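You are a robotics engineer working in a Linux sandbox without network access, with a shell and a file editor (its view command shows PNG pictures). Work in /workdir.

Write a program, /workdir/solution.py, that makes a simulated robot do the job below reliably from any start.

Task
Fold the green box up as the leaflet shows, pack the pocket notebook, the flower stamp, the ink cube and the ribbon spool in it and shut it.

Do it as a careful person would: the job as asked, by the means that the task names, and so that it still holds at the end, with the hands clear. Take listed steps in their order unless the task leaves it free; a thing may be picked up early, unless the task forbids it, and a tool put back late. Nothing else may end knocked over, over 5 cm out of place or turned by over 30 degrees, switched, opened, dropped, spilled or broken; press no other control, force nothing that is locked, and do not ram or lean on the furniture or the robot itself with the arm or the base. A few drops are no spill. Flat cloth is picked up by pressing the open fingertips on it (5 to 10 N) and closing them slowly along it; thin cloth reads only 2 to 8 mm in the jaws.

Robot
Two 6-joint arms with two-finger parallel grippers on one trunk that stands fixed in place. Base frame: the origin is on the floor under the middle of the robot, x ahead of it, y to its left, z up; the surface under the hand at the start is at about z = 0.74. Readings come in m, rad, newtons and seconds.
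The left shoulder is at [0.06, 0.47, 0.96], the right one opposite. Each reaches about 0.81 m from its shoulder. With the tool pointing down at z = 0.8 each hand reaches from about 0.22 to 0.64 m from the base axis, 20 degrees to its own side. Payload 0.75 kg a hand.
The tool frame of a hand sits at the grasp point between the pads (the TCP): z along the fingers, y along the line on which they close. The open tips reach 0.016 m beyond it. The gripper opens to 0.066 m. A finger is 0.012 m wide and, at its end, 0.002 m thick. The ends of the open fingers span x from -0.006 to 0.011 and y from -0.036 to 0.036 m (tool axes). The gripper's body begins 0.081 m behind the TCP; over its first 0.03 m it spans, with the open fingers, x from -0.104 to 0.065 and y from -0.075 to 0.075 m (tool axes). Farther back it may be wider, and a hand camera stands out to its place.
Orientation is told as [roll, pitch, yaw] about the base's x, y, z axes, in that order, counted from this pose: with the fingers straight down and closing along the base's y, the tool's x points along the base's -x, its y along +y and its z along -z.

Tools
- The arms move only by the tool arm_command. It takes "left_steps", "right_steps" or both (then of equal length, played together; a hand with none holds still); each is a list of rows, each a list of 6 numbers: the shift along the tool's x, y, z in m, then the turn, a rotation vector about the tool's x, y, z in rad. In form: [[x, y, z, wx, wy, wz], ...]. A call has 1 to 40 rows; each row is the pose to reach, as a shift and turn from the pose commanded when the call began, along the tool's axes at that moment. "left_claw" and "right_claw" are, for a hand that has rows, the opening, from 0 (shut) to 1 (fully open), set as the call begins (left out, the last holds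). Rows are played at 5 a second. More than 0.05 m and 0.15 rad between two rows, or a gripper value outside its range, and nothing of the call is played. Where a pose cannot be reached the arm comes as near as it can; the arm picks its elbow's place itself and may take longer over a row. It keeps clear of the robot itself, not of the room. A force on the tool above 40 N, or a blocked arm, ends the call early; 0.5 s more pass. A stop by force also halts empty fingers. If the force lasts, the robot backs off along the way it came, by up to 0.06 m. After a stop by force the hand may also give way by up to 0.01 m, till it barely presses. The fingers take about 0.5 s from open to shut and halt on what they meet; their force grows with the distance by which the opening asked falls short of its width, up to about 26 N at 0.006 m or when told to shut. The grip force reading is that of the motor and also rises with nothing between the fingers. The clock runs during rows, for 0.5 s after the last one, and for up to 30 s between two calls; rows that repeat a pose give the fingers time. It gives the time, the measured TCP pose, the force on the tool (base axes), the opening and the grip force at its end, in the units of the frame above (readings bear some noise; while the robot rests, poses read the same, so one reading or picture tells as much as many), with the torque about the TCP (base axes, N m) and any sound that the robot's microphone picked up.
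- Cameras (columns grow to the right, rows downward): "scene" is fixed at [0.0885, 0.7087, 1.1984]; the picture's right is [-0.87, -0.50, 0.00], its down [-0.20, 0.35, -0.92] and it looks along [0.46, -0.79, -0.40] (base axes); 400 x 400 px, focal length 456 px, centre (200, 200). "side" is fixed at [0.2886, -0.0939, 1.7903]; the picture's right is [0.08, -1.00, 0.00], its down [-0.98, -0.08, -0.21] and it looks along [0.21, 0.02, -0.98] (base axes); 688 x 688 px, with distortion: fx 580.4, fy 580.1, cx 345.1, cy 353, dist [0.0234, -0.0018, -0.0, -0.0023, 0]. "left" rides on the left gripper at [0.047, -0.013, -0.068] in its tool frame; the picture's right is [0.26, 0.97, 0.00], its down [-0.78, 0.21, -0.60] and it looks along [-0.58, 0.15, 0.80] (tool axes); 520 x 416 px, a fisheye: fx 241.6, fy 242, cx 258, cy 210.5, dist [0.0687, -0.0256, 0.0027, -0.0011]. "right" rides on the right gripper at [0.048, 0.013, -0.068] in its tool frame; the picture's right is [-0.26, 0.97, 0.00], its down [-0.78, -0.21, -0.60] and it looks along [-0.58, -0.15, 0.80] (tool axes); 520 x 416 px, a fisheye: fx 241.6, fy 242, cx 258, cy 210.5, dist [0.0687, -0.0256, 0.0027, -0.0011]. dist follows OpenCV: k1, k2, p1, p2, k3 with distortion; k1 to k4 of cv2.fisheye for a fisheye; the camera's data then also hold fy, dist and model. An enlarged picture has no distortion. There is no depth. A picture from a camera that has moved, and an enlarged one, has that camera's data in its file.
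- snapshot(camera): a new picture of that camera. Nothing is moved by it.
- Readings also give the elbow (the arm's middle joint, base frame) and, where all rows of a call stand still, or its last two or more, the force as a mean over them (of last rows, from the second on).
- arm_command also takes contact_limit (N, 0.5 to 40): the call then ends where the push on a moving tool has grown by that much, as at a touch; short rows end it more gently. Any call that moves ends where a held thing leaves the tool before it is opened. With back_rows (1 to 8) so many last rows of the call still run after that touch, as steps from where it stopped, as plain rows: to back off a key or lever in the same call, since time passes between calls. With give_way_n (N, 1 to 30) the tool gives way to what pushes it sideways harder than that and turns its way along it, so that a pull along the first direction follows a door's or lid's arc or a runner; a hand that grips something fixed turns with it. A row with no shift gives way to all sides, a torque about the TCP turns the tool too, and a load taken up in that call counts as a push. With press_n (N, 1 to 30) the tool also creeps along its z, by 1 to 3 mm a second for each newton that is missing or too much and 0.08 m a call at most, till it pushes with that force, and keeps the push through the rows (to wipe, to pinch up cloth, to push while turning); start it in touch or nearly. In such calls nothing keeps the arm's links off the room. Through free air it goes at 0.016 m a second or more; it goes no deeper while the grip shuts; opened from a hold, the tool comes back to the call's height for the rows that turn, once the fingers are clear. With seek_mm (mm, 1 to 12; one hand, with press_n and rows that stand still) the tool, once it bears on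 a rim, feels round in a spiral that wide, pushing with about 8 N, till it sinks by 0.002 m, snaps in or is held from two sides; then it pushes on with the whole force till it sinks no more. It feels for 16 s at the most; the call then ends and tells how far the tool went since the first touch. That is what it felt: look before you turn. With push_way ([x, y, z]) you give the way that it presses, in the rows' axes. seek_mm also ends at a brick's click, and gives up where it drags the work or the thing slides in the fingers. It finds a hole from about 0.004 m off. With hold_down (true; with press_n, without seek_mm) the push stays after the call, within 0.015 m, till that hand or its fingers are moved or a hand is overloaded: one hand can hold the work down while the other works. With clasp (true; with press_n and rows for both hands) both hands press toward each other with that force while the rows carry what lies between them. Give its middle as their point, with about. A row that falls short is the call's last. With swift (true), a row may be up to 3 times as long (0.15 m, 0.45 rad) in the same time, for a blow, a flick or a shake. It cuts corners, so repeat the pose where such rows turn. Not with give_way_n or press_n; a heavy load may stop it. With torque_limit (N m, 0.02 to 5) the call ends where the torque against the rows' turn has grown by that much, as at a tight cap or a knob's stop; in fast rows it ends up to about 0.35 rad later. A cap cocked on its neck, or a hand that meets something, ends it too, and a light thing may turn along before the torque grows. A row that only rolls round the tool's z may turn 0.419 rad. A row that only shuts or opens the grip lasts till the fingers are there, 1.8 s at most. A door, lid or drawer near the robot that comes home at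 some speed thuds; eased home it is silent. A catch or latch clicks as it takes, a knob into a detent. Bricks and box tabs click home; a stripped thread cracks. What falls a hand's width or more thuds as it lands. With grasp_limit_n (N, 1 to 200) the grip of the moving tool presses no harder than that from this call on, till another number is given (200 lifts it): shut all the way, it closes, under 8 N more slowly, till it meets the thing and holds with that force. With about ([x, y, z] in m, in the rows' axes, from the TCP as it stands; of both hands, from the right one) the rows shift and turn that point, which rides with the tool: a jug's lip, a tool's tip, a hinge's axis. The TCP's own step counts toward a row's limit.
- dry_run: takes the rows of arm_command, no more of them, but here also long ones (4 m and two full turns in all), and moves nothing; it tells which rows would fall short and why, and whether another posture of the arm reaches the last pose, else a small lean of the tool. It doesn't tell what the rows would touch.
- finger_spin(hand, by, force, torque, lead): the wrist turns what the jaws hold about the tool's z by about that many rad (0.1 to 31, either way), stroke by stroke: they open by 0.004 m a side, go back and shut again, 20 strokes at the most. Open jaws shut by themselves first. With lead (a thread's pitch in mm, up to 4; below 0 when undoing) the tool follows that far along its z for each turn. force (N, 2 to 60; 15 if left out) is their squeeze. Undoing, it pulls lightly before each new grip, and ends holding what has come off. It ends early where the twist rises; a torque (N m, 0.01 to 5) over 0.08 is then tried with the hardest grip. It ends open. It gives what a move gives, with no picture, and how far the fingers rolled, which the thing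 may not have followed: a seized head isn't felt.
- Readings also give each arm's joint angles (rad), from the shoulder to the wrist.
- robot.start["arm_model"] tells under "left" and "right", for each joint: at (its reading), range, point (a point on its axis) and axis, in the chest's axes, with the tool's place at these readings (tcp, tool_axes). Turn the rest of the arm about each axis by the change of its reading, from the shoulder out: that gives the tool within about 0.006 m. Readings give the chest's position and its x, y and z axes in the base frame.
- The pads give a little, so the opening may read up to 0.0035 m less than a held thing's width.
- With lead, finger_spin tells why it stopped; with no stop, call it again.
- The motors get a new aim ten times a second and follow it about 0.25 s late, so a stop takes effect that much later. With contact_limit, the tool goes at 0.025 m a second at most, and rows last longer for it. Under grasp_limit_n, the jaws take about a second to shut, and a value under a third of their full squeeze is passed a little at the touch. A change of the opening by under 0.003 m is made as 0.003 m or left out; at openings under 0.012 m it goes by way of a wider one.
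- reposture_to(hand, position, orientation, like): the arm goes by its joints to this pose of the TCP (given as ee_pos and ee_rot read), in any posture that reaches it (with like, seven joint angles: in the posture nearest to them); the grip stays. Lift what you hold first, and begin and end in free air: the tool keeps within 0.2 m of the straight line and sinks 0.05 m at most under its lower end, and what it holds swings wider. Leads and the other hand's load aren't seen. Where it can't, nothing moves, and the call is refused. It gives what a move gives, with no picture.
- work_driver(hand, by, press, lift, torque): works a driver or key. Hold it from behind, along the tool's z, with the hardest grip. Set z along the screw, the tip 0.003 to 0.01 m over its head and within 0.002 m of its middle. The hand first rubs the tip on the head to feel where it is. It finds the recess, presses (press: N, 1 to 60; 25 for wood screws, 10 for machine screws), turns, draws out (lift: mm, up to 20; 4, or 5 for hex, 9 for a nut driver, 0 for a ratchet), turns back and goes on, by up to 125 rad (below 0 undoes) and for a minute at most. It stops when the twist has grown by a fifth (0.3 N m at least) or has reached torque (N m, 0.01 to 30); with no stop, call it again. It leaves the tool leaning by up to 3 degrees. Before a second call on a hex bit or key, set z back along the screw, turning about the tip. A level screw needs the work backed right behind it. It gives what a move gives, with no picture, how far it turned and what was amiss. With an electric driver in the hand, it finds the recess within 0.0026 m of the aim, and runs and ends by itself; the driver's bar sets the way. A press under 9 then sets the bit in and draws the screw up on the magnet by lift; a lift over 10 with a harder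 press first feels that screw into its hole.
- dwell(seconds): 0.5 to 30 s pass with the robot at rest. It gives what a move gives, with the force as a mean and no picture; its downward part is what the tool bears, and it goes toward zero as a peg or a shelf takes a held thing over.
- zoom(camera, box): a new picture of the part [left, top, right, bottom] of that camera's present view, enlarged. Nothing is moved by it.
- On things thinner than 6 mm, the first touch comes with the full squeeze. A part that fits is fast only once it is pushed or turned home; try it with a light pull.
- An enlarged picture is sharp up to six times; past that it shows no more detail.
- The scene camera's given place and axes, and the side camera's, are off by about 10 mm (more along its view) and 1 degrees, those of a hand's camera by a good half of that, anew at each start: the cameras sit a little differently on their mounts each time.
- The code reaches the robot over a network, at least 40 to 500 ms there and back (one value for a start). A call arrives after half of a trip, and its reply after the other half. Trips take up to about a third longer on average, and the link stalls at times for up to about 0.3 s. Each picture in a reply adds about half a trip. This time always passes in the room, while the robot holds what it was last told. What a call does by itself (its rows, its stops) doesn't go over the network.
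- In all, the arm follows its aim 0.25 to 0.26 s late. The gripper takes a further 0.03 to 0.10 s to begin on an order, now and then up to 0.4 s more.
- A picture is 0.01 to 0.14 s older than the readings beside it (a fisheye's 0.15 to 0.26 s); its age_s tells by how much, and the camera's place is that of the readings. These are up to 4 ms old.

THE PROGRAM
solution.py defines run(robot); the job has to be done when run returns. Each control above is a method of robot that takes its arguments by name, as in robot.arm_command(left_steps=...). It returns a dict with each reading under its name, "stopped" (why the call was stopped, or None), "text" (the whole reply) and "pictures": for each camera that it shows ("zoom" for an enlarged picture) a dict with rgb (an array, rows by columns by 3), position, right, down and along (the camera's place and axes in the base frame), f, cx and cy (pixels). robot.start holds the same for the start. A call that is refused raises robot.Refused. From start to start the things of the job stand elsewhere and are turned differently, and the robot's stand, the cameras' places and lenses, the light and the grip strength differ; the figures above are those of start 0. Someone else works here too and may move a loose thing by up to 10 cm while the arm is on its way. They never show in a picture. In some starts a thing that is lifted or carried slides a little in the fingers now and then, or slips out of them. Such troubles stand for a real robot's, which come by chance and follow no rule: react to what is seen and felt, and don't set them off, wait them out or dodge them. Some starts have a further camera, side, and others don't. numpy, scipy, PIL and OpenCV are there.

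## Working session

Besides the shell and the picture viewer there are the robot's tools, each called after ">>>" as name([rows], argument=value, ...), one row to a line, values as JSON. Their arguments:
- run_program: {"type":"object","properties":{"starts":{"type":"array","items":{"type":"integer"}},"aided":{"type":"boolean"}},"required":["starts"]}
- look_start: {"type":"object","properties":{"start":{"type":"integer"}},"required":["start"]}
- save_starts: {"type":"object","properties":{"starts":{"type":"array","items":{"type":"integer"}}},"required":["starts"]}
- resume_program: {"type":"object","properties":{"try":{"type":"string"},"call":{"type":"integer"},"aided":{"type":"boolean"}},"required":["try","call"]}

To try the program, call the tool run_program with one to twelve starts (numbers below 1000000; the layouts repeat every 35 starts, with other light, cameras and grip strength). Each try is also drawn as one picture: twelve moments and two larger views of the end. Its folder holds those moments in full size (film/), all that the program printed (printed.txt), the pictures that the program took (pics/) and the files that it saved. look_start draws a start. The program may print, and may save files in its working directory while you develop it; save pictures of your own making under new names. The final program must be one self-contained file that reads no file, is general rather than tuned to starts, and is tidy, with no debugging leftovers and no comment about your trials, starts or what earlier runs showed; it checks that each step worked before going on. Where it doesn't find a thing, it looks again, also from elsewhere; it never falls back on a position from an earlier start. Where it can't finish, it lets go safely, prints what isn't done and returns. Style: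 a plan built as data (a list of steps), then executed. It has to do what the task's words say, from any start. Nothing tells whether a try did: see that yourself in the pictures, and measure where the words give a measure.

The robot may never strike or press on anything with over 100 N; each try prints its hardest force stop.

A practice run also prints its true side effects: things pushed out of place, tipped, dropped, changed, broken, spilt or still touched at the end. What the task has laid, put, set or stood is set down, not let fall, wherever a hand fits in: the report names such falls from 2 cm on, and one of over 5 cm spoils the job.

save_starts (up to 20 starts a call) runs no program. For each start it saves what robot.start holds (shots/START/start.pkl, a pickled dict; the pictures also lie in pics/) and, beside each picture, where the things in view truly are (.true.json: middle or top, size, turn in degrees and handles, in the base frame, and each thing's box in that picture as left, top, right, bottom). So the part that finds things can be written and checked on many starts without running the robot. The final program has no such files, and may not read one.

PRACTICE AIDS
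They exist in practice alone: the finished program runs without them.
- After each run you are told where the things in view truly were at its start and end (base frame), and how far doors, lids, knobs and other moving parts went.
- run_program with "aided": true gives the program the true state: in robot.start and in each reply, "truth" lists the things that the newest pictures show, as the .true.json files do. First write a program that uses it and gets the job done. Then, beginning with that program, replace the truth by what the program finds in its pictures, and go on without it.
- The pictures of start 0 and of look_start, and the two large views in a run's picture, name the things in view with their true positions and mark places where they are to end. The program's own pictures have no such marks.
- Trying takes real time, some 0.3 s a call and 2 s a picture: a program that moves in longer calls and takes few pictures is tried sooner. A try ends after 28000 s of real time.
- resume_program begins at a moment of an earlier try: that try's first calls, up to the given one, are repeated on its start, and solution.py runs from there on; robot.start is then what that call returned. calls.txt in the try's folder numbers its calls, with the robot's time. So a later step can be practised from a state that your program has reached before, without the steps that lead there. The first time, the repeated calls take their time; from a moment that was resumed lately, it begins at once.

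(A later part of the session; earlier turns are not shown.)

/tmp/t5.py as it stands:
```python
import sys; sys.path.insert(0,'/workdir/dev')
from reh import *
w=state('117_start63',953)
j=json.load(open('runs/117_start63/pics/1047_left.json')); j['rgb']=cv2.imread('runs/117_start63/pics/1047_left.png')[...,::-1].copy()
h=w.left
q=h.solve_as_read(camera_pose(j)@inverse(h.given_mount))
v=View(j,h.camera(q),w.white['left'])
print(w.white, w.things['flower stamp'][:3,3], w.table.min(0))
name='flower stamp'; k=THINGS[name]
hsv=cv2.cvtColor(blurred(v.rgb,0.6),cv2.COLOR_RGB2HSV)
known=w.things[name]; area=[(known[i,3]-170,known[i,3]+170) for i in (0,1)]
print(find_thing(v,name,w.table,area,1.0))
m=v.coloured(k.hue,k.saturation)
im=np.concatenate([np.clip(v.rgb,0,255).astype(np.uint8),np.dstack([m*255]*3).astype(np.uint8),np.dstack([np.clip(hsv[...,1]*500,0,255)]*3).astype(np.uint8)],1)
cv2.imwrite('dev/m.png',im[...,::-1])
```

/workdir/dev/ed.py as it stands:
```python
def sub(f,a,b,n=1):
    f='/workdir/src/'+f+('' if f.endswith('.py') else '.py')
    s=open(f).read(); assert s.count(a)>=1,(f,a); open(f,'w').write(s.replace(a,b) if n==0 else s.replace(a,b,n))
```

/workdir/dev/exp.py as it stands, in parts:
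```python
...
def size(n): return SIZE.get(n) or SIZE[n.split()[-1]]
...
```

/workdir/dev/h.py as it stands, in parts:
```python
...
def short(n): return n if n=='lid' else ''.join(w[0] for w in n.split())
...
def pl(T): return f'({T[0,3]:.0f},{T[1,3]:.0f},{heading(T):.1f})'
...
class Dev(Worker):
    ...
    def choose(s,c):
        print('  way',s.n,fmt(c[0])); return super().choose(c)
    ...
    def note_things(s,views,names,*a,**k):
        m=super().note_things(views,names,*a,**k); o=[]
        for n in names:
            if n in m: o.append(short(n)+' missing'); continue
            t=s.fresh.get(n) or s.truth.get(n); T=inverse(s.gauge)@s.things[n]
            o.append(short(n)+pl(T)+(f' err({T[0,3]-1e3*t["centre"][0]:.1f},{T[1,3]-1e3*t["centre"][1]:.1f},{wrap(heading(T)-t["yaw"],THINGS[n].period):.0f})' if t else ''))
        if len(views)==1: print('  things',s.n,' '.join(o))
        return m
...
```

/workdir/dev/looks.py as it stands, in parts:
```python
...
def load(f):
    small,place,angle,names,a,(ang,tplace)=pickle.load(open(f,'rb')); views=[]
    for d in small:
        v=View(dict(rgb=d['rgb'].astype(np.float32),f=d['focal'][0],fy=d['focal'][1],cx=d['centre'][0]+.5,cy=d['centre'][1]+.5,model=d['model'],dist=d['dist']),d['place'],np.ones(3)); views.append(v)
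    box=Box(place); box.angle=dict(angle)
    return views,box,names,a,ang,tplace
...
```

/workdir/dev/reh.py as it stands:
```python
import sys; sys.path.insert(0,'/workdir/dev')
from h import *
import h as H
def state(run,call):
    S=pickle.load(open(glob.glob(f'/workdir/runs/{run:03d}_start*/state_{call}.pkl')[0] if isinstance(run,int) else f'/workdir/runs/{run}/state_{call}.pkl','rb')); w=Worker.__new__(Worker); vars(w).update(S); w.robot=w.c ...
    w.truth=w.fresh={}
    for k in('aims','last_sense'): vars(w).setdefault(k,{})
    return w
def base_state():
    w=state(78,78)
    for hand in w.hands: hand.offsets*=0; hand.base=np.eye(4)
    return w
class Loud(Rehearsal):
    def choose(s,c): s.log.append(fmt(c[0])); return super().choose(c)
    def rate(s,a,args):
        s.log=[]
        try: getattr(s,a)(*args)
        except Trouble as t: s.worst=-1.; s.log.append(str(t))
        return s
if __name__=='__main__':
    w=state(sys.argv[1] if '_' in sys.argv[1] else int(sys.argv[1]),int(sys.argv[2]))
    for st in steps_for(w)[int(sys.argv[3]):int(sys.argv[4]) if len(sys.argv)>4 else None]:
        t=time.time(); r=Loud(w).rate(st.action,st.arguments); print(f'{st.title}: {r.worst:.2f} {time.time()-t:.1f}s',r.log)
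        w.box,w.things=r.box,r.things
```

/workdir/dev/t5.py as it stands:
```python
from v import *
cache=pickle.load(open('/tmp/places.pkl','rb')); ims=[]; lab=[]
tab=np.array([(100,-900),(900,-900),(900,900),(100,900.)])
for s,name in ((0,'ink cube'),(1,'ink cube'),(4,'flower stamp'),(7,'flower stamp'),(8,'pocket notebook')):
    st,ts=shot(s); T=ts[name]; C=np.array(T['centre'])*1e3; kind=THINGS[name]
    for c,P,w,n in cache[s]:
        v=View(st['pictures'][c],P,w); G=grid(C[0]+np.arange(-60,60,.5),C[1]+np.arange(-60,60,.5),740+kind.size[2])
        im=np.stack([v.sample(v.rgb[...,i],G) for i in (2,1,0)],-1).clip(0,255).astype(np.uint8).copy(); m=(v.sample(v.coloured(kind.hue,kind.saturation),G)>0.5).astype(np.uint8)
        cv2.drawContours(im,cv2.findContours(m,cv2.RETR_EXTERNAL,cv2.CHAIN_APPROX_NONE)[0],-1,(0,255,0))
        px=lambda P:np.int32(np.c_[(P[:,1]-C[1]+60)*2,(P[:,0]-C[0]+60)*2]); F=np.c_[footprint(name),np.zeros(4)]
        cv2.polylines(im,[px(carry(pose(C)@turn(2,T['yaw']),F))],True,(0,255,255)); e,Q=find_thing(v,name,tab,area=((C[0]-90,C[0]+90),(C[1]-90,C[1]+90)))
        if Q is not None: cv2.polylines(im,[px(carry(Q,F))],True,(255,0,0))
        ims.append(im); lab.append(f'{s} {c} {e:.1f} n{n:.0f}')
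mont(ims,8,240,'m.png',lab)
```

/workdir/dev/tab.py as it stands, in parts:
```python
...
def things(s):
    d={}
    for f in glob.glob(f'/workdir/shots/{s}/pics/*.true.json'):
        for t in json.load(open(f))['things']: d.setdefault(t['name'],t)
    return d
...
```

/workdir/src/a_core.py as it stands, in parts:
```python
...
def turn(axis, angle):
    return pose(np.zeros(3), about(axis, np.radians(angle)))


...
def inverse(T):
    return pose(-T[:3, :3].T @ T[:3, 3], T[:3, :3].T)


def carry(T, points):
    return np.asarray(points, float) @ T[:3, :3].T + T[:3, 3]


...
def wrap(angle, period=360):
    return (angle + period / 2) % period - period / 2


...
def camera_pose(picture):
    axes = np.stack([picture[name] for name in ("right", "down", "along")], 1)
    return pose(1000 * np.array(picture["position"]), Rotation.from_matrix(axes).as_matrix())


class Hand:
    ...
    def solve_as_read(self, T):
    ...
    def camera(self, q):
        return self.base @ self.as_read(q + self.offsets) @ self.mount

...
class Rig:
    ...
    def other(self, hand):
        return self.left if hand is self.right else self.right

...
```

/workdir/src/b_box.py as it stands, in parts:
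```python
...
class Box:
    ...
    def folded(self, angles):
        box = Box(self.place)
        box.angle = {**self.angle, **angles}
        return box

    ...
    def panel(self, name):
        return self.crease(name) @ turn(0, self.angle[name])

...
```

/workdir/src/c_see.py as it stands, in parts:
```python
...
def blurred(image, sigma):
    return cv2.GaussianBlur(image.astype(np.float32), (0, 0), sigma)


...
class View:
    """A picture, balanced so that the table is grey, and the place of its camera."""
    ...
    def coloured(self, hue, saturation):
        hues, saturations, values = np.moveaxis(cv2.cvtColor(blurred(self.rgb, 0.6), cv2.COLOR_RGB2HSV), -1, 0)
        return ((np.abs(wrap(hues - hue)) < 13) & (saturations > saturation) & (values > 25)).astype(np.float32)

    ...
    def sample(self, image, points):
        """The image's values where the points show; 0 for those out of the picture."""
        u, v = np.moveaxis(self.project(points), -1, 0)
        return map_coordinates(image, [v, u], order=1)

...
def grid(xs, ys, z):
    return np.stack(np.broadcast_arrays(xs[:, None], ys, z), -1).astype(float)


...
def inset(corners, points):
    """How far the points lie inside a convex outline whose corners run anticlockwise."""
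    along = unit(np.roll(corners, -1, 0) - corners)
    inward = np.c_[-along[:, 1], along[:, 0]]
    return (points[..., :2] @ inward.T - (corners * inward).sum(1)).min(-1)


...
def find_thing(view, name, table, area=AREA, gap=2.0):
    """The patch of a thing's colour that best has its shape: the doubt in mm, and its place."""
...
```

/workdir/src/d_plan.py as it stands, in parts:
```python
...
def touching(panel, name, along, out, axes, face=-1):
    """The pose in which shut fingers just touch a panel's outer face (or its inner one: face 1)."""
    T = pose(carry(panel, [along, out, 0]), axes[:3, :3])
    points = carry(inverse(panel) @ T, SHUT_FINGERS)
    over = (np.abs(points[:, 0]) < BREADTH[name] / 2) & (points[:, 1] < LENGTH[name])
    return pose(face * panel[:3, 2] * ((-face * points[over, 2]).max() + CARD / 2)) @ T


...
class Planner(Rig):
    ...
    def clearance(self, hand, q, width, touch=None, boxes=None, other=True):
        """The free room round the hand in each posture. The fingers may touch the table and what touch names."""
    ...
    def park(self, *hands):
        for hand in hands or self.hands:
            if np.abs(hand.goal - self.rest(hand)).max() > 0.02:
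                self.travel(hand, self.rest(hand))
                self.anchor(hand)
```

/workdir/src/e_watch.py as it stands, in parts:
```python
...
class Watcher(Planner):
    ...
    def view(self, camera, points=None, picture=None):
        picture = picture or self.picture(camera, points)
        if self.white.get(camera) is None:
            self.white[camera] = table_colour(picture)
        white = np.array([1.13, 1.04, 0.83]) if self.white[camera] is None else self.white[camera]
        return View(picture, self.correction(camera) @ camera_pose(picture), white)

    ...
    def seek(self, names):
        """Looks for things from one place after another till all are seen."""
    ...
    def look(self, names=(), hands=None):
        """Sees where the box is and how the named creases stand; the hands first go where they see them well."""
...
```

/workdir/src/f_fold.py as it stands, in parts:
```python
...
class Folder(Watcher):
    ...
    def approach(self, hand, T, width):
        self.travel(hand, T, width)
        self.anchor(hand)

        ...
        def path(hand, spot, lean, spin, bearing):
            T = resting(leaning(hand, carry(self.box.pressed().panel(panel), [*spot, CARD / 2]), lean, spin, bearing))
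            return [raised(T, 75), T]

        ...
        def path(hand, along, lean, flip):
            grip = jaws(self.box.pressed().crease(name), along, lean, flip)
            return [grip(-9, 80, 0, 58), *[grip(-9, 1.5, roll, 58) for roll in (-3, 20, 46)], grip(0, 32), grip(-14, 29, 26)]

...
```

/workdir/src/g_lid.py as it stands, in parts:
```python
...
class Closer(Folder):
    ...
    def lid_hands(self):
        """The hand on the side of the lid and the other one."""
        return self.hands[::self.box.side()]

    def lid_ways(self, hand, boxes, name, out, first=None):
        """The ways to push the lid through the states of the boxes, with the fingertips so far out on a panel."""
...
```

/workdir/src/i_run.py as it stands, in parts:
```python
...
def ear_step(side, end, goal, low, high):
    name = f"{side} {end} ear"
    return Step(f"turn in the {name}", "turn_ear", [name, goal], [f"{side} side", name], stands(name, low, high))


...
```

View /workdir/dev/m.png

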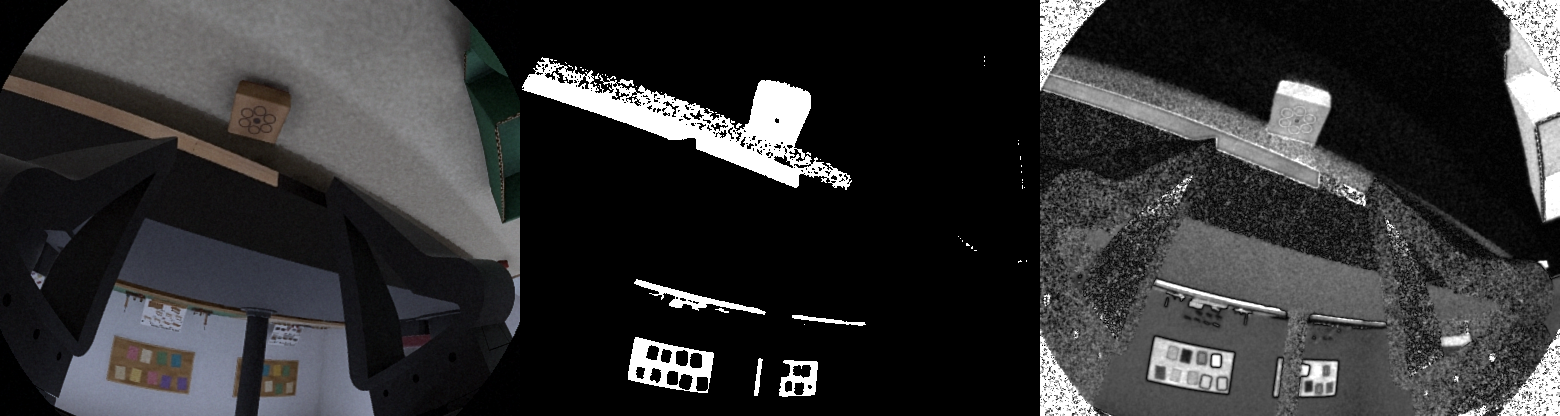

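```bash
cd /workdir; cp -r src old/src9; cat src/f_fold.py; cat dev/ed.py
```

```text
# ---------------------------------------------------------------- folding

CREASE_MOMENT = 1.28  # N mm for each mm of a yielding crease
KEPT = 0.6            # the share of a fold that the card keeps once it has been held there
DOUBLE_WALL = 11.5    # the most that the jaws read on the rolled front wall
FRONT = [*FRONT_WALLS, "left front ear", "right front ear", "base"]
HOLDING = {"base": [(x, y) for x in (-40, 0, 40) for y in (-55, 0, 55)],
           "lid": [(x, y) for x in (-45, -20, 20, 45) for y in (15, 45, 75)]}


def resting(T):
    """The pose lifted so that the lowest corner of the fingertips is where their middle was."""
    return raised(T, T[2, 3] - carry(T, SHUT_FINGERS)[:, 2].min())


class Folder(Watcher):
    """Folds the panels."""

    def __init__(self, robot):
        super().__init__(robot)
        self.aims, self.last_sense = {}, {}

    def approach(self, hand, T, width):
        self.travel(hand, T, width)
        self.anchor(hand)

    def press(self, hand, T, force):
        self.move(hand, T, step=2, push=-3 * Z)
        self.stay(hand, 3, push=-0.6 * force * Z)
        self.stay(hand, 3, push=-force * Z)

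    def let_up(self, hand, height=75):
        self.ease(hand, hand.at(hand.goal), hold=2)
        self.move(hand, raised(hand.at(hand.goal), height), step=20)

    def holds(self, hand, panel, spots, boxes, other):
        """The ways to press on one of the spots of a lying panel: from above it, down on it."""
        def path(hand, spot, lean, spin, bearing):
            T = resting(leaning(hand, carry(self.box.pressed().panel(panel), [*spot, CARD / 2]), lean, spin, bearing))
            return [raised(T, 75), T]

        return self.choices([hand], path, 0, [panel], lambda spot, lean, spin, bearing: 0.004 * lean, boxes, other=other,
                            spot=spots, lean=(10, 20, 30, 40), spin=range(0, 360, 45), bearing=(-30, 0, 30))

    def hold_down(self, hold, check=True):
        hand = self.choose([hold]).hand
        above, down = hand.at(hold.postures)
        self.approach(hand, above, 0)
        if check:
            self.check_box(hand)
        self.move(hand, raised(down, 5), step=20)
        self.settle(hand, 2, 2)
        self.press(hand, down, 16)

    def with_holder(self, work, panel, spots, boxes):
        """Picks one of the ways to work, and lets the other hand press on a panel clear of it."""
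        pairs = []
        for hand in {self.other(way.hand) for way in work}:
            ways = [way for way in work if way.hand is not hand][:30]
            with suppress(Trouble):
                holds = self.holds(hand, panel, spots, boxes, False)[:400]
                holder = hand.balls(np.array([hold.postures[1] for hold in holds])[:, None], 0)
                for way in ways:
                    if pairs and way.score + holds[0].score <= max(pair[0] for pair in pairs):
                        break
                    gaps = ball_gap(holder, way.hand.balls(way.postures, 14)).min(-1)
                    scores = way.score + np.array([hold.score for hold in holds]) + 2 * np.minimum(gaps / 25 - 1, 0)
                    i = np.argmax(np.where(gaps > 3, scores, -99))
                    if gaps[i] > 3:
                        pairs.append((scores[i], way, holds[i], gaps[i]))
        if not pairs:
            raise Trouble("the two hands do not fit together at the box")
        _, way, hold, gap = max(pairs, key=lambda pair: pair[0])
        self.worst = min(self.worst, gap / 25)
        self.park(self.choose([way]).hand)
        self.hold_down(hold)
        return way

    def pinch(self, hand, grip, length, angle, dip):
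        """Presses one fingertip down behind a crease, closes the other on the panel's edge and rolls it up."""
        def at(roll, width, up=CARD / 2):
            return grip(-7, up + 0.02 * max(roll, 0), roll, width)

        span = length * cos(angle)
        dip = -1 if angle > 4 else dip
        self.move(hand, at(dip, span + 12, 7), width=span + 12)
        self.settle(hand)
        self.press(hand, at(dip, span + 12), 25)
        inward = unit(grip(-1, 0)[:3, 3] - grip(0, 0)[:3, 3])
        self.stay(hand, 4, width=span - 10, grasp_limit_n=10, push=4 * inward - min(25, 54 - hand.force[2]) * Z)
        held = np.clip(hand.width, span - 3, span + 7)
        self.move(hand, *[at(roll, held - 0.05 * roll)
                          for roll in (*np.linspace(dip, 1, 7)[1:], 2, 3.5, 5, 6.5, 8, *range(10, 35, 2))])
        last = 46 if self.gripping(hand, span - 5, OPEN) else 34
        self.move(hand, at(last, held - 2.3), swing=2, push=2 * inward - 20 * Z, hold=8)
        self.ease(hand, at(last, held - 2.3, 4), hold=2)
        self.move(hand, at(last, held - 2.3, 18), at(last - 6, held, 30), width=span + 15, step=8)

    def start_fold(self, name):
        """Brings a flat panel off the table; returns the hand and its way of gripping."""
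        def path(hand, along, lean, flip):
            grip = jaws(self.box.pressed().crease(name), along, lean, flip)
            return [grip(-9, 80, 0, 58), *[grip(-9, 1.5, roll, 58) for roll in (-3, 20, 46)], grip(0, 32), grip(-14, 29, 26)]

        panels = [name, "inner wall"] if name == "wall top" else [name]
        length = LENGTH[name] + sum(LENGTH[n] - 2.8 for n in panels[1:])
        spots = full_height(name, (-30, -15, 0, 15, 30, 40)) if len(panels) == 1 else (-15, 0, 15)
        way = self.choose(self.choices(self.hands, path, 50, [*panels, PANELS[name].parent, "base"],
                                       lambda along, lean, flip: 0.012 * abs(lean) + 0.001 * abs(along), other=False,
                                       along=spots, lean=LEANS, flip=(0, 1)))
        hand = way.hand
        if inset(self.table, carry(self.box.crease(name), [way.options["along"], length, 0])) < 12:
            raise Trouble(f"the {name} hangs over the table's edge")
        self.park(self.other(hand))
        self.approach(hand, way.postures[0], OPEN)
        self.check_box(hand)
        for dip in (-2.4, -3, -1.6, -3.6, None):
            angle = sum(self.box.angle[n] for n in panels)
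            if angle > 15:
                return hand, way.options
            if dip is None:
                raise Trouble(f"the {name} does not come off the table")
            grip = jaws(self.box.pressed().crease(name), **way.options)
            self.pinch(hand, grip, length, max(angle, 0), dip)
            self.move(hand, grip(-9, 70, 0, 58), width=OPEN, swing=7)
            self.box.angle[panels[-1]] = 25
            self.check_fingertip(hand, grip, name, panels[-1])

    def check_fingertip(self, hand, grip, name, folded):
        """Reads a pinched crease. If the card hangs on the fingertip, sets it down and pulls the finger out of it."""
        before = self.box
        with suppress(Trouble):
            self.read_box(self.box_views([hand]), [folded], 30)
            if self.box.crease(name)[2, 3] < before.crease(name)[2, 3] + 25:
                return
        self.box, panel = before, "lid" if "lid" in name else "base"
        self.move(hand, grip(-7, 2, 3, OPEN), step=8)
        hold = min(self.holds(self.other(hand), panel, HOLDING[panel], None, True),
                   key=lambda hold: np.linalg.norm((hold.hand.at(hold.postures[1]) - hand.at())[:3, 3]) / 150 - hold.score)
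        self.hold_down(hold, check=False)
        self.move(hand, grip(-7, 30, 3, OPEN), step=3)
        self.move(hand, grip(-7, 70, 0, OPEN))
        self.let_up(hold.hand)
        raise Trouble("the card clung to a fingertip")

    def stand_up(self, name):
        """Gets a panel's edge off the table, closes the jaws on it, which stands it up, and leans it inward."""
        hand, options = self.start_fold(name)
        grip, length, angle = jaws(self.box.pressed().crease(name), **options), LENGTH[name], self.box.angle[name]
        span, rise = length * cos(angle), length * sin(angle)
        height = min(length - rise + 2, length - 8)

        def at(lean):
            return grip(height * cos(lean), height * sin(lean), lean - 90)

        self.move(hand, grip(-6, 12, -2, span + 18), width=span + 18)
        self.move(hand, grip(-2, 2.5, -2, span + 10), step=5)
        self.settle(hand)
        self.stay(hand, 2, width=span + 10, push=-3 * Z)
        self.stay(hand, 4, width=0, grasp_limit_n=15)
        self.move(hand, *[grip((length - rise / sin(t) / 2) * cos(t), length * sin(t) - rise + 2)
                          for t in np.linspace(angle, 90, 12)], hold=2)
        self.move(hand, *map(at, np.linspace(90, 114, 4)), width=0, grasp_limit_n=200, push=-3 * Z, hold=25)
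        self.ease(hand, *map(at, np.linspace(114, 88, 4)))
        self.move(hand, grip(-3, height, 0, 30), width=30, hold=2)
        self.box.angle[name] = 65
        self.move(hand, grip(-3, 85, 0, 30), step=20)

    def overfold(self, name, goal):
        """Which way and how far to push a panel for it to rest at goal, allowing for what the last push gave."""
        short, sense = goal - self.box.angle[name], self.last_sense.pop(name, 0)
        if sense and abs(short) < 16:
            self.aims[name, sense] = min(self.aims[name, sense] + short * (1.4 if sense > 0 else 1), 168)
        sense = 1 if short > 0 else -1
        return sense, self.aims.setdefault((name, sense), goal / KEPT + 1 if sense > 0 else goal + 2)

    def sweep(self, name, goal, at, out, back, width, cost, **options):
        """Pushes a panel along the poses at(hand, angle, face) and holds it there, so that it comes to rest at goal."""
        crease, start = self.box.pressed().crease(name), self.box.angle[name]
        sense, over = self.overfold(name, goal)
        holder = "lid" if "lid" in name else "base"

        def path(hand, **mix):
            first = at(hand, start - 16 * sense, -sense, **mix)
            return [raised(first, 60), first, *[at(hand, angle, -sense, **mix) for angle in np.linspace(start, over, 4)[1:]]]

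        ways = self.choices(self.hands, path, width(over), [name, PANELS[name].parent], cost, other=False, **options)
        way = self.with_holder(ways, holder, HOLDING[holder], [self.box, self.box.folded({name: over})])
        hand = way.hand

        def poses(angles):
            return [at(hand, angle, -sense, **way.options) for angle in angles]

        self.approach(hand, way.postures[0], width(start - 16 * sense))
        self.move(hand, *poses([start - 16 * sense]), step=15)
        self.settle(hand, 2, 2)
        load = CREASE_MOMENT * BREADTH[name] / out * (sense > 0)
        angles = np.linspace(start, over, int(abs(over - start) / 6) + 2)
        for stretch in filter(len, [angles[angles < 0], *np.array_split(angles[angles >= 0], 4), *[[over]] * 6]):
            ahead = sense * (crease @ turn(0, stretch[-1]))[:3, 2]
            self.move(hand, *poses(stretch), width=width(stretch[0]), swing=7, push=load * ahead, hold=len(stretch) == 1)
            lag = self.miss(hand) @ ahead
            if lag > 14:
                raise Trouble(f"the {name} is stuck")
            if stretch[-1] == over and lag < 0.8:
                break
            load = np.clip(load + 0.6 * lag / hand.give(ahead), -3, 18)
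        self.wait(10)
        self.ease(hand, *poses(np.linspace(over, goal - sense * back, 10)), swing=7)
        self.box.angle[name], self.last_sense[name] = goal, sense
        self.let_up(hand, 60)
        self.let_up(self.other(hand))

    def lay_over(self, name, goal):
        """Over-folds a standing panel with the shut fingertips, or pushes it back if it leans in too far.

        Till the panel leans inward, the fingers ride along with its edge, on which they would not slide.
        """
        crease, out = self.box.pressed().crease(name), LENGTH[name] - 10

        def at(hand, angle, face, along, lean, twist):
            axes = leaning(hand, crease[:3, 3], lean, 0)
            axes = axes @ turn(2, heading(inverse(axes) @ crease) - 90 + twist)
            panel, steep = [crease @ turn(0, a) for a in (angle, max(angle, 105) if face < 0 else angle)]
            return pose(LENGTH[name] * (panel - steep)[:3, 1]) @ touching(steep, name, along, out, axes, face)

        self.sweep(name, goal, at, out, -28 if goal > self.box.angle[name] else 10, lambda angle: 0,
                   lambda along, lean, twist: 0.006 * lean + 0.002 * abs(along) + 0.006 * abs(wrap(twist, 180)),
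                   along=full_height(name, (-40, -20, 0, 20, 40)), lean=(0, 10, 20, 30), twist=range(0, 360, 30))
        self.box.angle.update({ear: min(self.box.angle[ear], -42) for ear in CARRIED[name][1:] if self.box.angle[ear] < 20})

    def turn_ear(self, name, goal):
        """Turns an ear in between the jaws, pushing low on it and down so that its side keeps its angle."""
        crease, out = self.box.crease(name), LENGTH[name] - 8

        def width(angle):
            return 36 if angle < 0 else 10

        def at(hand, angle, face, lean, flip):
            push = (crease @ turn(0, np.clip(angle, 0, 135)))[:3, 2]
            late = np.clip((angle - 70) / 70, 0, 1)
            down = unit(leaning(hand, crease[:3, 3], lean, 0)[:3, 2] + 0.2 * late * push)
            x = unit(np.cross(push, down))
            axes = np.stack([x, np.cross(down, x), down], 1)
            place = carry(crease @ turn(0, angle), [-(3 + 4 * late) * np.sign(crease[2, 0]), out, face * CARD / 2])
            return pose(place - face * axes[:, 1] * width(angle) / 2, axes) @ turn(2, 180 * flip)

        self.sweep(name, goal, at, out, 4, width, lambda lean, flip: 0.02 * lean, lean=(0, 5, 10, 15, 20), flip=(0, 1))

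    def lift_front(self):
        self.let_up(self.start_fold("wall top")[0], 20)

    def front_point(self, name, out, wall, top=0, inner=0):
        """A point on the outer face of a front panel, out from and above the front crease."""
        box = self.box.folded({"front wall": wall, "wall top": top, "inner wall": inner})
        return carry(inverse(box.crease("front wall")) @ box.panel(name), [0, out, -CARD / 2])[1:]

    def front_way(self, keys, spots, lean=LEANS, flip=(0, 1)):
        def path(hand, **mix):
            return [T for stretch in keys(**mix) for T, _ in (stretch[0], stretch[-1])]

        ways = self.choices(self.hands, path, 40, FRONT, lambda lean, flip: 0.008 * abs(lean), other=False, lean=lean, flip=flip)
        way = self.with_holder(ways, "base", [(x, y) for x in spots for y in (45, 62)], [self.box])
        return way.hand, keys(**way.options)

    def outer_finger(self, lean, flip, along=0):
        grip = jaws(self.box.crease("front wall"), along, lean, flip)
        return lambda point, roll, width: (grip(*(point - width * np.array([cos(roll), sin(roll)])), roll, width), width)

    def raise_front(self):
        """Lifts the front wall with the outer finger and bends its upper part in over the ears."""
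        top, inner = self.box.angle["wall top"] + 9, self.box.angle["inner wall"] + 18

        def keys(lean, flip):
            at = self.outer_finger(lean, flip)
            under = [at(np.array(point), -45, 50) for point in ((112, 70), (112, 6), (112, 3), (92, 3))]
            rise = [at(self.front_point("inner wall", 36, wall, top, inner), -45, 50) for wall in np.linspace(0, 90, 12)]
            over = [at(self.front_point("inner wall", 34, wall, 18, bend), -45 + 0.3 * (bend - inner), 50)
                    for wall, bend in zip((89, 84, 79, 76, 75, 75, 75, 75), np.linspace(inner, 104, 8))]
            return under, rise[:4], rise[4:8], rise[8:], over[:4], over[4:]

        hand, (under, *stretches) = self.front_way(keys, (-30, 0, 30))
        under = [T for T, _ in under]
        self.approach(hand, under[0], 50)
        self.move(hand, under[1], step=15)
        self.settle(hand)
        self.move(hand, *under[2:], step=5)
        for stretch in stretches:
            self.move(hand, *[T for T, _ in stretch])
            self.correct(hand)
        self.settle(hand)
        self.wait(10)
        self.ease(hand, *[T for T, _ in stretches[-1][::-1]], raised(stretches[-2][0][0], 15))
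        self.move(hand, hand.at(hand.goal) @ shift(0, 0, -45), step=15)
        self.box.angle.update({"front wall": 50, "wall top": 7, "inner wall": 60})
        self.let_up(self.other(hand))

    def roll_front(self):
        """Backs the front wall near one end with one finger, rolls the inner wall down with the other and locks it."""
        wall, end = self.box.angle["front wall"], -self.box.side()

        def keys(lean, flip):
            at = self.outer_finger(lean, flip, 45 * end)
            first = self.front_point("front wall", 38, wall - 10)
            come = [at(first + back, -45, OPEN) for back in (45, 0)]
            rise = [at(self.front_point("front wall", 38 - 4 * share, wall + share * (90 - wall)), -45 - 17 * share, OPEN)
                    for share in np.linspace(0, 1, 6)]
            down = [at(self.front_point("front wall", 30, 90), -56, width) for width in (66, 60, 54)]
            for way, top, height in ((160, 8, 30), (180, 12, 30), (200, 16, 29), (215, 18, 27), (230, 18, 24),
                                     (245, 25, 21), (255, 50, 19)):
                back = self.front_point("front wall", height, 90)
                span = back - self.front_point("inner wall", 33, 90, top, way - 90 - top)
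                down.append(at(back, np.degrees(np.arctan2(span[1], span[0])), np.hypot(*span)))
            return come, rise, down + [at(self.front_point("front wall", 19, 90), 0, 9)]

        hand, (come, rise, down) = self.front_way(keys, [-36 * end], lean=[15 * end], flip=[int(end > 0)])
        inward = -self.box.crease("front wall")[:3, 1]
        self.approach(hand, come[0][0], OPEN)
        self.move(hand, come[1][0])
        self.settle(hand)
        self.move(hand, *[T for T, _ in rise], push=7 * inward, hold=2)
        self.box.angle["front wall"], self.clicks = 90, 0
        for (T, _), (_, width) in zip(down[1:], down):
            self.move(hand, T, width=width, step=4, swing=3, hold=1, grasp_limit_n=200,
                      push=(2 + 5 * np.clip(width / 20 - 1, 0, 1)) * inward - 6 * (width < 46) * Z)
        self.stay(hand, 7, width=0, push=-12 * Z)
        self.seat_inner_wall(hand, down[-1][0])
        self.box.angle.update({"wall top": 84, "inner wall": 96, "left front ear": 90, "right front ear": 90})
        self.let_up(self.other(hand))
        self.lock_front(hand, end)

    def seat_inner_wall(self, hand, clamped):
        """Where the tabs catch on the floor, rolls the shut jaws outward, so that the inner one draws them up."""
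        axis = self.box.crease("front wall")[:3, 0]
        for roll in (-6, -12, -18, -24, 0):
            if roll and self.gripping(hand, 5, DOUBLE_WALL):
                continue
            rolled = pose(clamped[:3, 3], Rotation.from_rotvec(np.radians(roll) * axis).as_matrix() @ clamped[:3, :3])
            self.move(hand, rolled, push=(5 if roll else -12) * Z, hold=3)
        self.wait(4)
        if not self.gripping(hand, 5, DOUBLE_WALL + 1):
            raise Trouble("the inner wall does not come down")

    def lock_front(self, clamp, end):
        """Presses on the clamped wall's top till the tabs click home, with a finger's flank well behind its thin tip."""
        self.stay(clamp, 6, width=0, grasp_limit_n=7, push=-4 * Z)
        hand, crease = self.other(clamp), self.box.crease("front wall")
        crease = crease @ shift(0, (inverse(crease) @ clamp.at())[1, 3], 0)

        def path(hand, body, lean, swing, flip):
            flank = crease @ shift(end * (110 * sin(swing) - body), -7.5, 49) @ turn(2, -end * swing) @ turn(0, lean)
            T = flank @ shift(0, 10.7, -20) @ turn(0, 180) @ turn(2, 180 * flip)
            return [raised(T, 60), T]

        way = self.choose(self.choices([hand], path, 0, FRONT,
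                                       lambda body, lean, swing, flip: 0.02 * (65 - lean) + 0.01 * abs(swing - 5), room=12,
                                       body=(45, 53), lean=(60, 65), swing=(0, 5, 10), flip=(0, 1)))
        above, down = path(hand, **way.options)
        self.approach(hand, above, 0)
        self.move(hand, raised(down, 12))
        if self.miss(hand)[2] > -9:
            self.settle(hand)
            self.move(hand, down, step=2, push=-3 * Z)
            for force in (10, 16, 20, 23, 26, 28, 30, 32, 34):
                self.stay(hand, 4, push=-force * Z)
                if np.linalg.norm(hand.force) > (31 if self.clicks >= 2 else 35):
                    break
            self.wait(10)
        self.let_up(hand, 50)
        self.ease(clamp, clamp.at(clamp.goal), width=24, hold=3)
        self.let_up(clamp)
def sub(f,a,b,n=1):
    f='/workdir/src/'+f+('' if f.endswith('.py') else '.py')
    s=open(f).read(); assert s.count(a)>=1,(f,a); open(f,'w').write(s.replace(a,b) if n==0 else s.replace(a,b,n))
```

```bash
cd /workdir; cat > /tmp/t6.py <<'E'
import sys; sys.path.insert(0,'/workdir/dev')
from reh import *
w=state('117_start63',953)
B=inverse(w.box.place)
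print(w.box.angle)
for wall in (14,18,22,26,32,45,60,90):
  for lid in (3,):
    box=w.box.folded({'back wall':wall,'lid':lid}); o=f'{wall} edge {carry(B@box.panel("lid"),[0,153,0])}'
    for out in (115,130,138,143):
      o+=f' | {out}:'
      for lean,spin in ((40,0),(48,0),(48,90),(48,180)):
        axes=w.box.place@turn(0,-lean)@DOWN@turn(2,spin)
        T=B@touching(box.panel('lid'),'lid',0,out,axes); o+=f' {T[1,3]:.0f},{T[2,3]:.0f}'
    print(o)
E
python3 /tmp/t6.py; grep -h -A3 '^#26' runs/117_start*/log.txt | grep way | head -24
```

```text
{'base': 0.0, 'right side': np.float64(90.11211935189876), 'left side': np.float64(89.41019653266821), 'right front ear': np.float64(90.0), 'left front ear': np.float64(90.0890896835679), 'right back ear': np.float64(89.4560886603943), 'left back ear': np.float64(90.03189017645425), 'front wall': np.float64(90.06602834643749), 'wall top': np.float64(89.44969147417403), 'inner wall': np.float64(91.47386516432707), 'back wall': np.float64(33.865649993889186), 'lid': np.float64(0.5734702767286597), 'right lid wing': np.float64(96.34744762545687), 'left lid wing': np.float64(93.4993023973581), 'lid flap': np.float64(82.62181803681311)}
14 edge [  0.  273.5  56.1] | 115: 253,-8 250,2 250,3 250,2 | 130: 263,13 260,22 260,20 260,22 | 138: 267,26 265,31 266,31 265,31 | 143: 270,34 269,38 269,37 269,38
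18 edge [  0.  269.1  69.4] | 115: 252,8 248,19 248,19 248,19 | 130: 259,30 257,37 257,36 257,37 | 138: 264,42 262,47 262,46 262,47 | 143: 266,50 265,53 265,51 265,53
22 edge [  0.  263.8  82.3] | 115: 249,25 244,34 244,35 244,34 | 130: 255,46 253,52 253,51 253,52 | 138: 259,57 257,61 258,60 257,61 | 143: 261,64 260,67 261,65 260,67
26 edge [  0.  257.7  94.8] | 115: 244,42 239,50 239,50 239,50 | 130: 250,61 247,66 248,65 247,66 | 138: 254,71 252,75 252,73 252,75 | 143: 255,78 254,80 255,79 254,80
32 edge [  0.  246.8 112.7] | 115: 234,64 230,71 230,70 230,71 | 130: 240,82 237,86 238,85 237,86 | 138: 243,91 242,94 242,93 242,94 | 143: 245,97 244,99 245,98 244,99
45 edge [  0.  217.2 146.9] | 115: 207,105 203,109 203,109 203,109 | 130: 212,120 210,123 210,122 210,123 | 138: 215,129 213,130 214,129 213,130 | 143: 217,134 216,135 217,134 216,135
60 edge [  0.  174.6 177. ] | 115: 166,139 161,141 163,140 161,141 | 130: 171,153 168,155 169,154 168,155 | 138: 173,161 171,162 173,161 171,162 | 143: 175,166 174,166 175,165 174,166
90 edge [ -0.   73.6 199.8] | 115: 79,162 79,162 80,162 79,162 | 130: 78,177 78,177 79,177 78,177 | 138: 78,185 78,185 79,185 78,185 | 143: 78,190 77,190 79,190 77,190
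  way 1210 r 1.00 al=0,le=40,sw=0,sp=90
  way 1210 l 1.00 le=55,sw=0,sp=0
  way 1054 l 1.00 al=0,le=40,sw=0,sp=90
  way 1054 r 1.00 le=55,sw=0,sp=0
  way 1144 r 1.00 wa=left side,al=0,le=0,fl=0
  way 1134 r 1.00 al=0,le=40,sw=0,sp=90
  way 1134 l 1.00 le=55,sw=0,sp=0
  way 1026 l 1.00 al=0,le=40,sw=0,sp=90
  way 1026 r 1.00 le=55,sw=0,sp=0
  way 1101 l 1.00 al=0,le=40,sw=0,sp=90
  way 1101 r 1.00 le=55,sw=0,sp=0
  way 1176 l 1.00 al=0,le=40,sw=0,sp=90
  way 1176 r 1.00 le=55,sw=0,sp=0
  way 1123 l 0.70 al=0,le=40,sw=0,sp=90
  way 1123 r 1.00 le=55,sw=0,sp=0
  way 1091 l 1.00 al=0,le=40,sw=0,sp=90
  way 1091 r 1.00 le=55,sw=0,sp=0
```

```bash
cd /workdir; cat > /tmp/e1.py <<'E'
import sys; sys.path.insert(0,'/workdir/dev')
from ed import sub
sub('i_run','ear_step(side, "back", 92, 87, 100)','ear_step(side, "back", 92, 84, 100)')
# lid
sub('g_lid','''    def lid_ways(self, hand, boxes, name, out, first=None):
        """The ways to push the lid through the states of the boxes, with the fingertips so far out on a panel."""''','''    def lid_ways(self, hand, boxes, name, outs, first=None):
        """The ways to push the lid through the states of the boxes, with the fingertips so far out on a panel."""''')
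sub('g_lid','touching(box.panel(name), name, along, out, axes) for box in boxes]','touching(box.panel(name), name, along, out, axes) for box, out in zip(boxes, outs)]')
sub('g_lid','''        way = self.choose(self.lid_ways(hand, boxes, last, LENGTH[last] - 23, (CREASE[last][1, 3] + LENGTH[last] - 16, 18)))''',
'''        way = self.choose(self.lid_ways(hand, boxes, last, [LENGTH[last] - 23] * len(boxes),
                                        (CREASE[last][1, 3] + LENGTH[last] - 16, 18)))''')
sub('g_lid','''        hand, holder = self.lid_hands()
        wall, lid = self.box.angle["back wall"], self.box.angle["lid"]
        end = max(48, lid + 3)
        folds = zip((wall - 12, wall, (wall + 90) / 2, 90, 90, 90), lid + (end - lid) * np.array([0, 0, 0.1, 0.2, 0.6, 1]))
        boxes = [self.box.folded(dict(zip(LID, fold))) for fold in folds]
        way = self.choose(self.lid_ways(hand, boxes, "lid", 115))''','''        self.look(LID)
        hand, holder = self.lid_hands()
        wall, lid = self.box.angle["back wall"], self.box.angle["lid"]
        folds = zip((max(wall - 11, 13), wall, (wall + 90) / 2, 90, 90, 90),
                    lid + max(48 - lid, 3) * np.array([0, 0, 0.1, 0.2, 0.6, 1]))
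        boxes = [self.box.folded(dict(zip(LID, fold))) for fold in folds]
        way = self.choose(self.lid_ways(hand, boxes, "lid", (135, 133, 124, 115, 115, 115)))''')
# grips
sub('h_pack','''    def grips(self, name, goals, release):''','''    def swaying(self):
        """The box with its open lid as low and as high as that may stand."""
        return [self.box.folded({"back wall": sway * self.box.angle["back wall"]}) for sway in (0.8, 1.2)]

    def grips(self, name, goals, release):''')
sub('h_pack','''            rooms = [self.clearance(way.hand, q, min(kind.size[0] + more, OPEN), [name, "base"], None, False).min()
                     for q, more in ((way.postures[:2], 22), (way.postures[2:], release))]''','''            rooms = [self.clearance(way.hand, np.linspace(*ends, 5), min(kind.size[0] + more, OPEN), [name, "base"],
                                    self.swaying(), False).min()
                     for ends, more in ((way.postures[:2], 22), (way.postures[2:], release))]''')
sub('h_pack','''        heights, found = np.array([14, 36, 62, 90, 125, 160, 195, 230]), []
        boxes = [self.box.folded({"back wall": sway * self.box.angle["back wall"]}) for sway in (0.8, 1.2)]
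''','''        heights, boxes, found = np.array([14, 36, 62, 90, 125, 160, 195, 230]), self.swaying(), []
''')
sub('h_pack','''        if self.note_things([self.view(hand.name)], [name], area, 1.0):
            self.seek([name])
            return np.inf
''','''        if self.note_things([self.view(hand.name)], [name], area, 1.0):
            posture = hand.goal
            self.seek([name])
            self.park(self.other(hand))
            self.approach(hand, posture, hand.width)
''')
sub('c_see','''    mask = view.sample(view.coloured(kind.hue, kind.saturation), points) > 0.5
    mask[mask] = inset(table, points[mask]) > 3
    yaws''','''    outlines = []
    for saturation in kind.saturation * np.array([1, 1.3, 1.6]):
        mask = view.sample(view.coloured(kind.hue, saturation), points) > 0.5
        mask[mask] = inset(table, points[mask]) > 3
        outlines += cv2.findContours(mask.astype(np.uint8), cv2.RETR_EXTERNAL, cv2.CHAIN_APPROX_SIMPLE)[0]
    yaws''')
sub('c_see','''    for outline in cv2.findContours(mask.astype(np.uint8), cv2.RETR_EXTERNAL, cv2.CHAIN_APPROX_SIMPLE)[0]:
        rim''','''    for outline in outlines:
        rim''')
sub('e_watch','''            doubt, place = min((find_thing(view, name, self.table, area, gap) for view in views), key=lambda found: found[0])''',
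'''            doubt, place = min((find_thing(view, name, self.table, area, gap) for view in views),
                               key=lambda found: found[0], default=(np.inf, None))''')
E
python3 /tmp/e1.py; python3 /tmp/t5.py; ls dev; cat dev/looks.py
```

```text
{'scene': array([1.1, 1. , 0.9], dtype=float32), 'side': array([1.1, 1. , 0.9], dtype=float32), 'left': array([1.1, 1. , 0.9], dtype=float32), 'right': array([1.1, 1. , 0.9], dtype=float32)} [228.3 239.6 740. ] [ 155. -730.]
(np.float64(61.13164569556413), array([[  1. ,  -0.3,   0. , 186.5],
       [  0.3,   1. ,   0. , 295.9],
       [  0. ,   0. ,   1. , 740. ],
       [  0. ,   0. ,   0. ,   1. ]]))
__pycache__
build.sh
cal0.pkl
cal1.py
cal2.py
cal3.py
cal4.py
col.py
ctr
ed.py
ev.py
exp.py
exp2.py
fing.py
geo.py
h.py
head.py
idn.py
lib.py
lk.py
lock.py
looks.py
m.png
m2.png
maps.py
mont.py
pic.py
rect.py
reh.py
show.py
simall.py
sum.py
sw.py
t1.py
t2.py
t3.py
t4.py
t5.py
t6.py
t7.py
tab.py
tab2.py
tight.py
v.py
vis.py
import sys; sys.path.insert(0,'/workdir/dev')
from h import *
def load(f):
    small,place,angle,names,a,(ang,tplace)=pickle.load(open(f,'rb')); views=[]
    for d in small:
        v=View(dict(rgb=d['rgb'].astype(np.float32),f=d['focal'][0],fy=d['focal'][1],cx=d['centre'][0]+.5,cy=d['centre'][1]+.5,model=d['model'],dist=d['dist']),d['place'],np.ones(3)); views.append(v)
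    box=Box(place); box.angle=dict(angle)
    return views,box,names,a,ang,tplace
def errs(box,ang,tplace):
    d=apart(tplace,box.place) if tplace is not None else np.zeros(6)
    return f'd({d[0]:.0f},{d[1]:.0f},{np.degrees(d[5]):.0f}) '+' '.join(f'{short(k)}={v:.0f}/{ang[k]:.0f}' for k,v in box.angle.items() if abs(v-ang.get(k,v))>3.5)
if __name__=='__main__':
    import h as H
    for f in sys.argv[1:]:
        views,box,names,a,ang,tplace=load(f); w=Watcher.__new__(Watcher); w.box=box; t=time.time(); log=[]
        def ex(*A,orig=explain,**k):
            r=orig(*A,**k); log.append(f'{r[0]}/{r[1]}'+''.join(' '+short(n) for n in r[2])); return r
        H.explain=ex
        try: w.read_box(views,names,*a); r=''
        except Trouble: r='FAIL'
        print(f.split('runs/')[1].replace('_start','s').replace('/look_',':')[:-4],len(views),'|'.join(log),r,errs(w.box,ang,tplace),f'{time.time()-t:.0f}s',flush=True)
```

```bash
cd /workdir; cat >> /tmp/t5.py <<'E'
for nm,(x,y) in dict(top=(245,105),top2=(270,135),side=(265,88),shadow=(200,120),shadow2=(250,145),shadow3=(290,155),strip=(200,150),table=(200,60)).items():
    p=hsv[y-2:y+3,x-2:x+3].reshape(-1,3); print(nm,np.round(np.median(p,0),2).tolist(),np.round(p.std(0),2).tolist())
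pts=grid(*[np.arange(*s,1.0) for s in area],760)
ims=[np.dstack([v.sample(v.rgb[...,c],pts) for c in range(3)])]
for f in (1,1.3,1.6): ims.append(np.dstack([255*(v.sample(v.coloured(k.hue,k.saturation*f),pts)>.5)]*3))
cv2.imwrite('dev/m.png',np.clip(np.concatenate(ims,1),0,255).astype(np.uint8)[...,::-1])
E
python3 /tmp/t5.py
```

```text
{'scene': array([1.1, 1. , 0.9], dtype=float32), 'side': array([1.1, 1. , 0.9], dtype=float32), 'left': array([1.1, 1. , 0.9], dtype=float32), 'right': array([1.1, 1. , 0.9], dtype=float32)} [228.3 239.6 740. ] [ 155. -730.]
(np.float64(61.13164569556413), array([[  1. ,  -0.3,   0. , 186.5],
       [  0.3,   1. ,   0. , 295.9],
       [  0. ,   0. ,   1. , 740. ],
       [  0. ,   0. ,   0. ,   1. ]]))
top [24.520000457763672, 0.3100000023841858, 103.12000274658203] [2.069999933242798, 0.009999999776482582, 4.789999961853027]
top2 [23.530000686645508, 0.3199999928474426, 104.47000122070312] [1.6699999570846558, 0.009999999776482582, 2.2699999809265137]
side [25.8799991607666, 0.46000000834465027, 52.91999816894531] [3.1700000762939453, 0.019999999552965164, 5.829999923706055]
shadow [34.099998474121094, 0.20999999344348907, 38.86000061035156] [5.639999866485596, 0.029999999329447746, 1.7999999523162842]
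shadow2 [34.75, 0.3100000023841858, 30.510000228881836] [5.269999980926514, 0.029999999329447746, 1.399999976158142]
shadow3 [35.20000076293945, 0.18000000715255737, 48.11000061035156] [3.7699999809265137, 0.019999999552965164, 3.3399999141693115]
strip [25.68000030517578, 0.3100000023841858, 116.06999969482422] [1.0, 0.009999999776482582, 1.4800000190734863]
table [31.760000228881836, 0.019999999552965164, 114.12999725341797] [88.02999877929688, 0.009999999776482582, 1.6699999570846558]
```

View /workdir/dev/m.png

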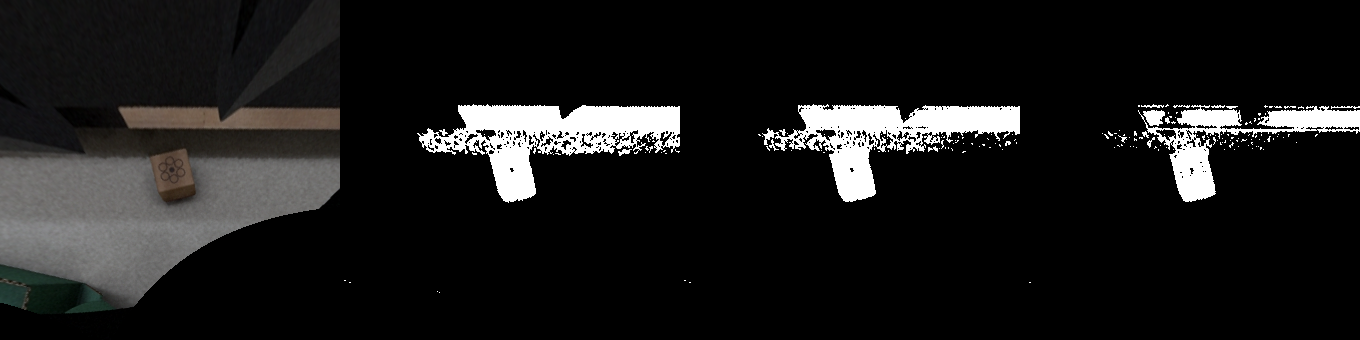

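```bash
cd /workdir; cat > /tmp/e2.py <<'E'
import sys; sys.path.insert(0,'/workdir/dev')
from ed import sub
sub('c_see','''    for saturation in kind.saturation * np.array([1, 1.3, 1.6]):
        mask = view.sample(view.coloured(kind.hue, saturation), points) > 0.5
''','''    for chroma in (0, 13, 21):
        mask = view.sample(view.coloured(kind.hue, kind.saturation, chroma), points) > 0.5
''')
sub('c_see','''    def coloured(self, hue, saturation):
        hues, saturations, values = np.moveaxis(cv2.cvtColor(blurred(self.rgb, 0.6), cv2.COLOR_RGB2HSV), -1, 0)
        return ((np.abs(wrap(hues - hue)) < 13) & (saturations > saturation) & (values > 25)).astype(np.float32)''','''    def coloured(self, hue, saturation, chroma):
        """1 where the picture has a hue; a floor on the chroma keeps tinted shadows out."""
        hues, saturations, values = np.moveaxis(cv2.cvtColor(blurred(self.rgb, 0.6), cv2.COLOR_RGB2HSV), -1, 0)
        strong = (saturations > saturation) & (values > 25) & (saturations * values > chroma)
        return (strong & (np.abs(wrap(hues - hue)) < 13)).astype(np.float32)''')
E
python3 /tmp/e2.py
cat > /tmp/t7.py <<'E'
# find_thing on the saved looks: old against new
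import sys; sys.path.insert(0,'/workdir/dev')
from reh import *
from looks import load
import h as H
w=state('117_start63',953)
j=json.load(open('runs/117_start63/pics/1047_left.json')); j['rgb']=cv2.imread('runs/117_start63/pics/1047_left.png')[...,::-1].copy()
h=w.left
v=View(j,h.camera(h.solve_as_read(camera_pose(j)@inverse(h.given_mount))),w.white['left'])
known=w.things['flower stamp']; area=[(known[i,3]-170,known[i,3]+170) for i in (0,1)]
d,T=find_thing(v,'flower stamp',w.table,area,1.0); print(d,pl(T),pl(known))
oc=View.coloured
for run in sorted(glob.glob('runs/117_start*')):
    sts=sorted(int(f.split('_')[-1][:-4]) for f in glob.glob(run+'/state_*.pkl'))
    o=run[-2:]
    for c in (sts[3],sts[13],sts[-4]):
        if not os.path.exists(f'{run}/look_{c}.pkl'): continue
        w=state(run[5:],c); views=load(f'{run}/look_{c}.pkl')[0]
        for n in THINGS:
            if n not in w.things: continue
            r=[]
            for new in (0,1):
                View.coloured=oc if new else (lambda s,a,b,c: oc(s,a,b,0))
                t=time.time(); d,T=min((find_thing(v,n,w.table,AREA,2.5) for v in views),key=lambda f:f[0])
                r.append((d,np.linalg.norm((T-w.things[n])[:2,3]) if T is not None else -1))
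            if abs(r[0][0]-r[1][0])>0.3 or abs(r[0][1]-r[1][1])>1: o+=f' | {c} {short(n)} {r[0][0]:.1f},{r[0][1]:.0f} -> {r[1][0]:.1f},{r[1][1]:.0f}'
    print(o,f'{time.time()-t:.2f}s',flush=True)
E
python3 /tmp/t7.py
```

```text
0.9665363516128023 (227,241,-78.0) (228,240,-76.5)
45 0.39sTraceback (most recent call last):
  File "/tmp/t7.py", line 16, in <module>
    for c in (sts[3],sts[13],sts[-4]):
                     ~~~^^^^
IndexError: list index out of range
```

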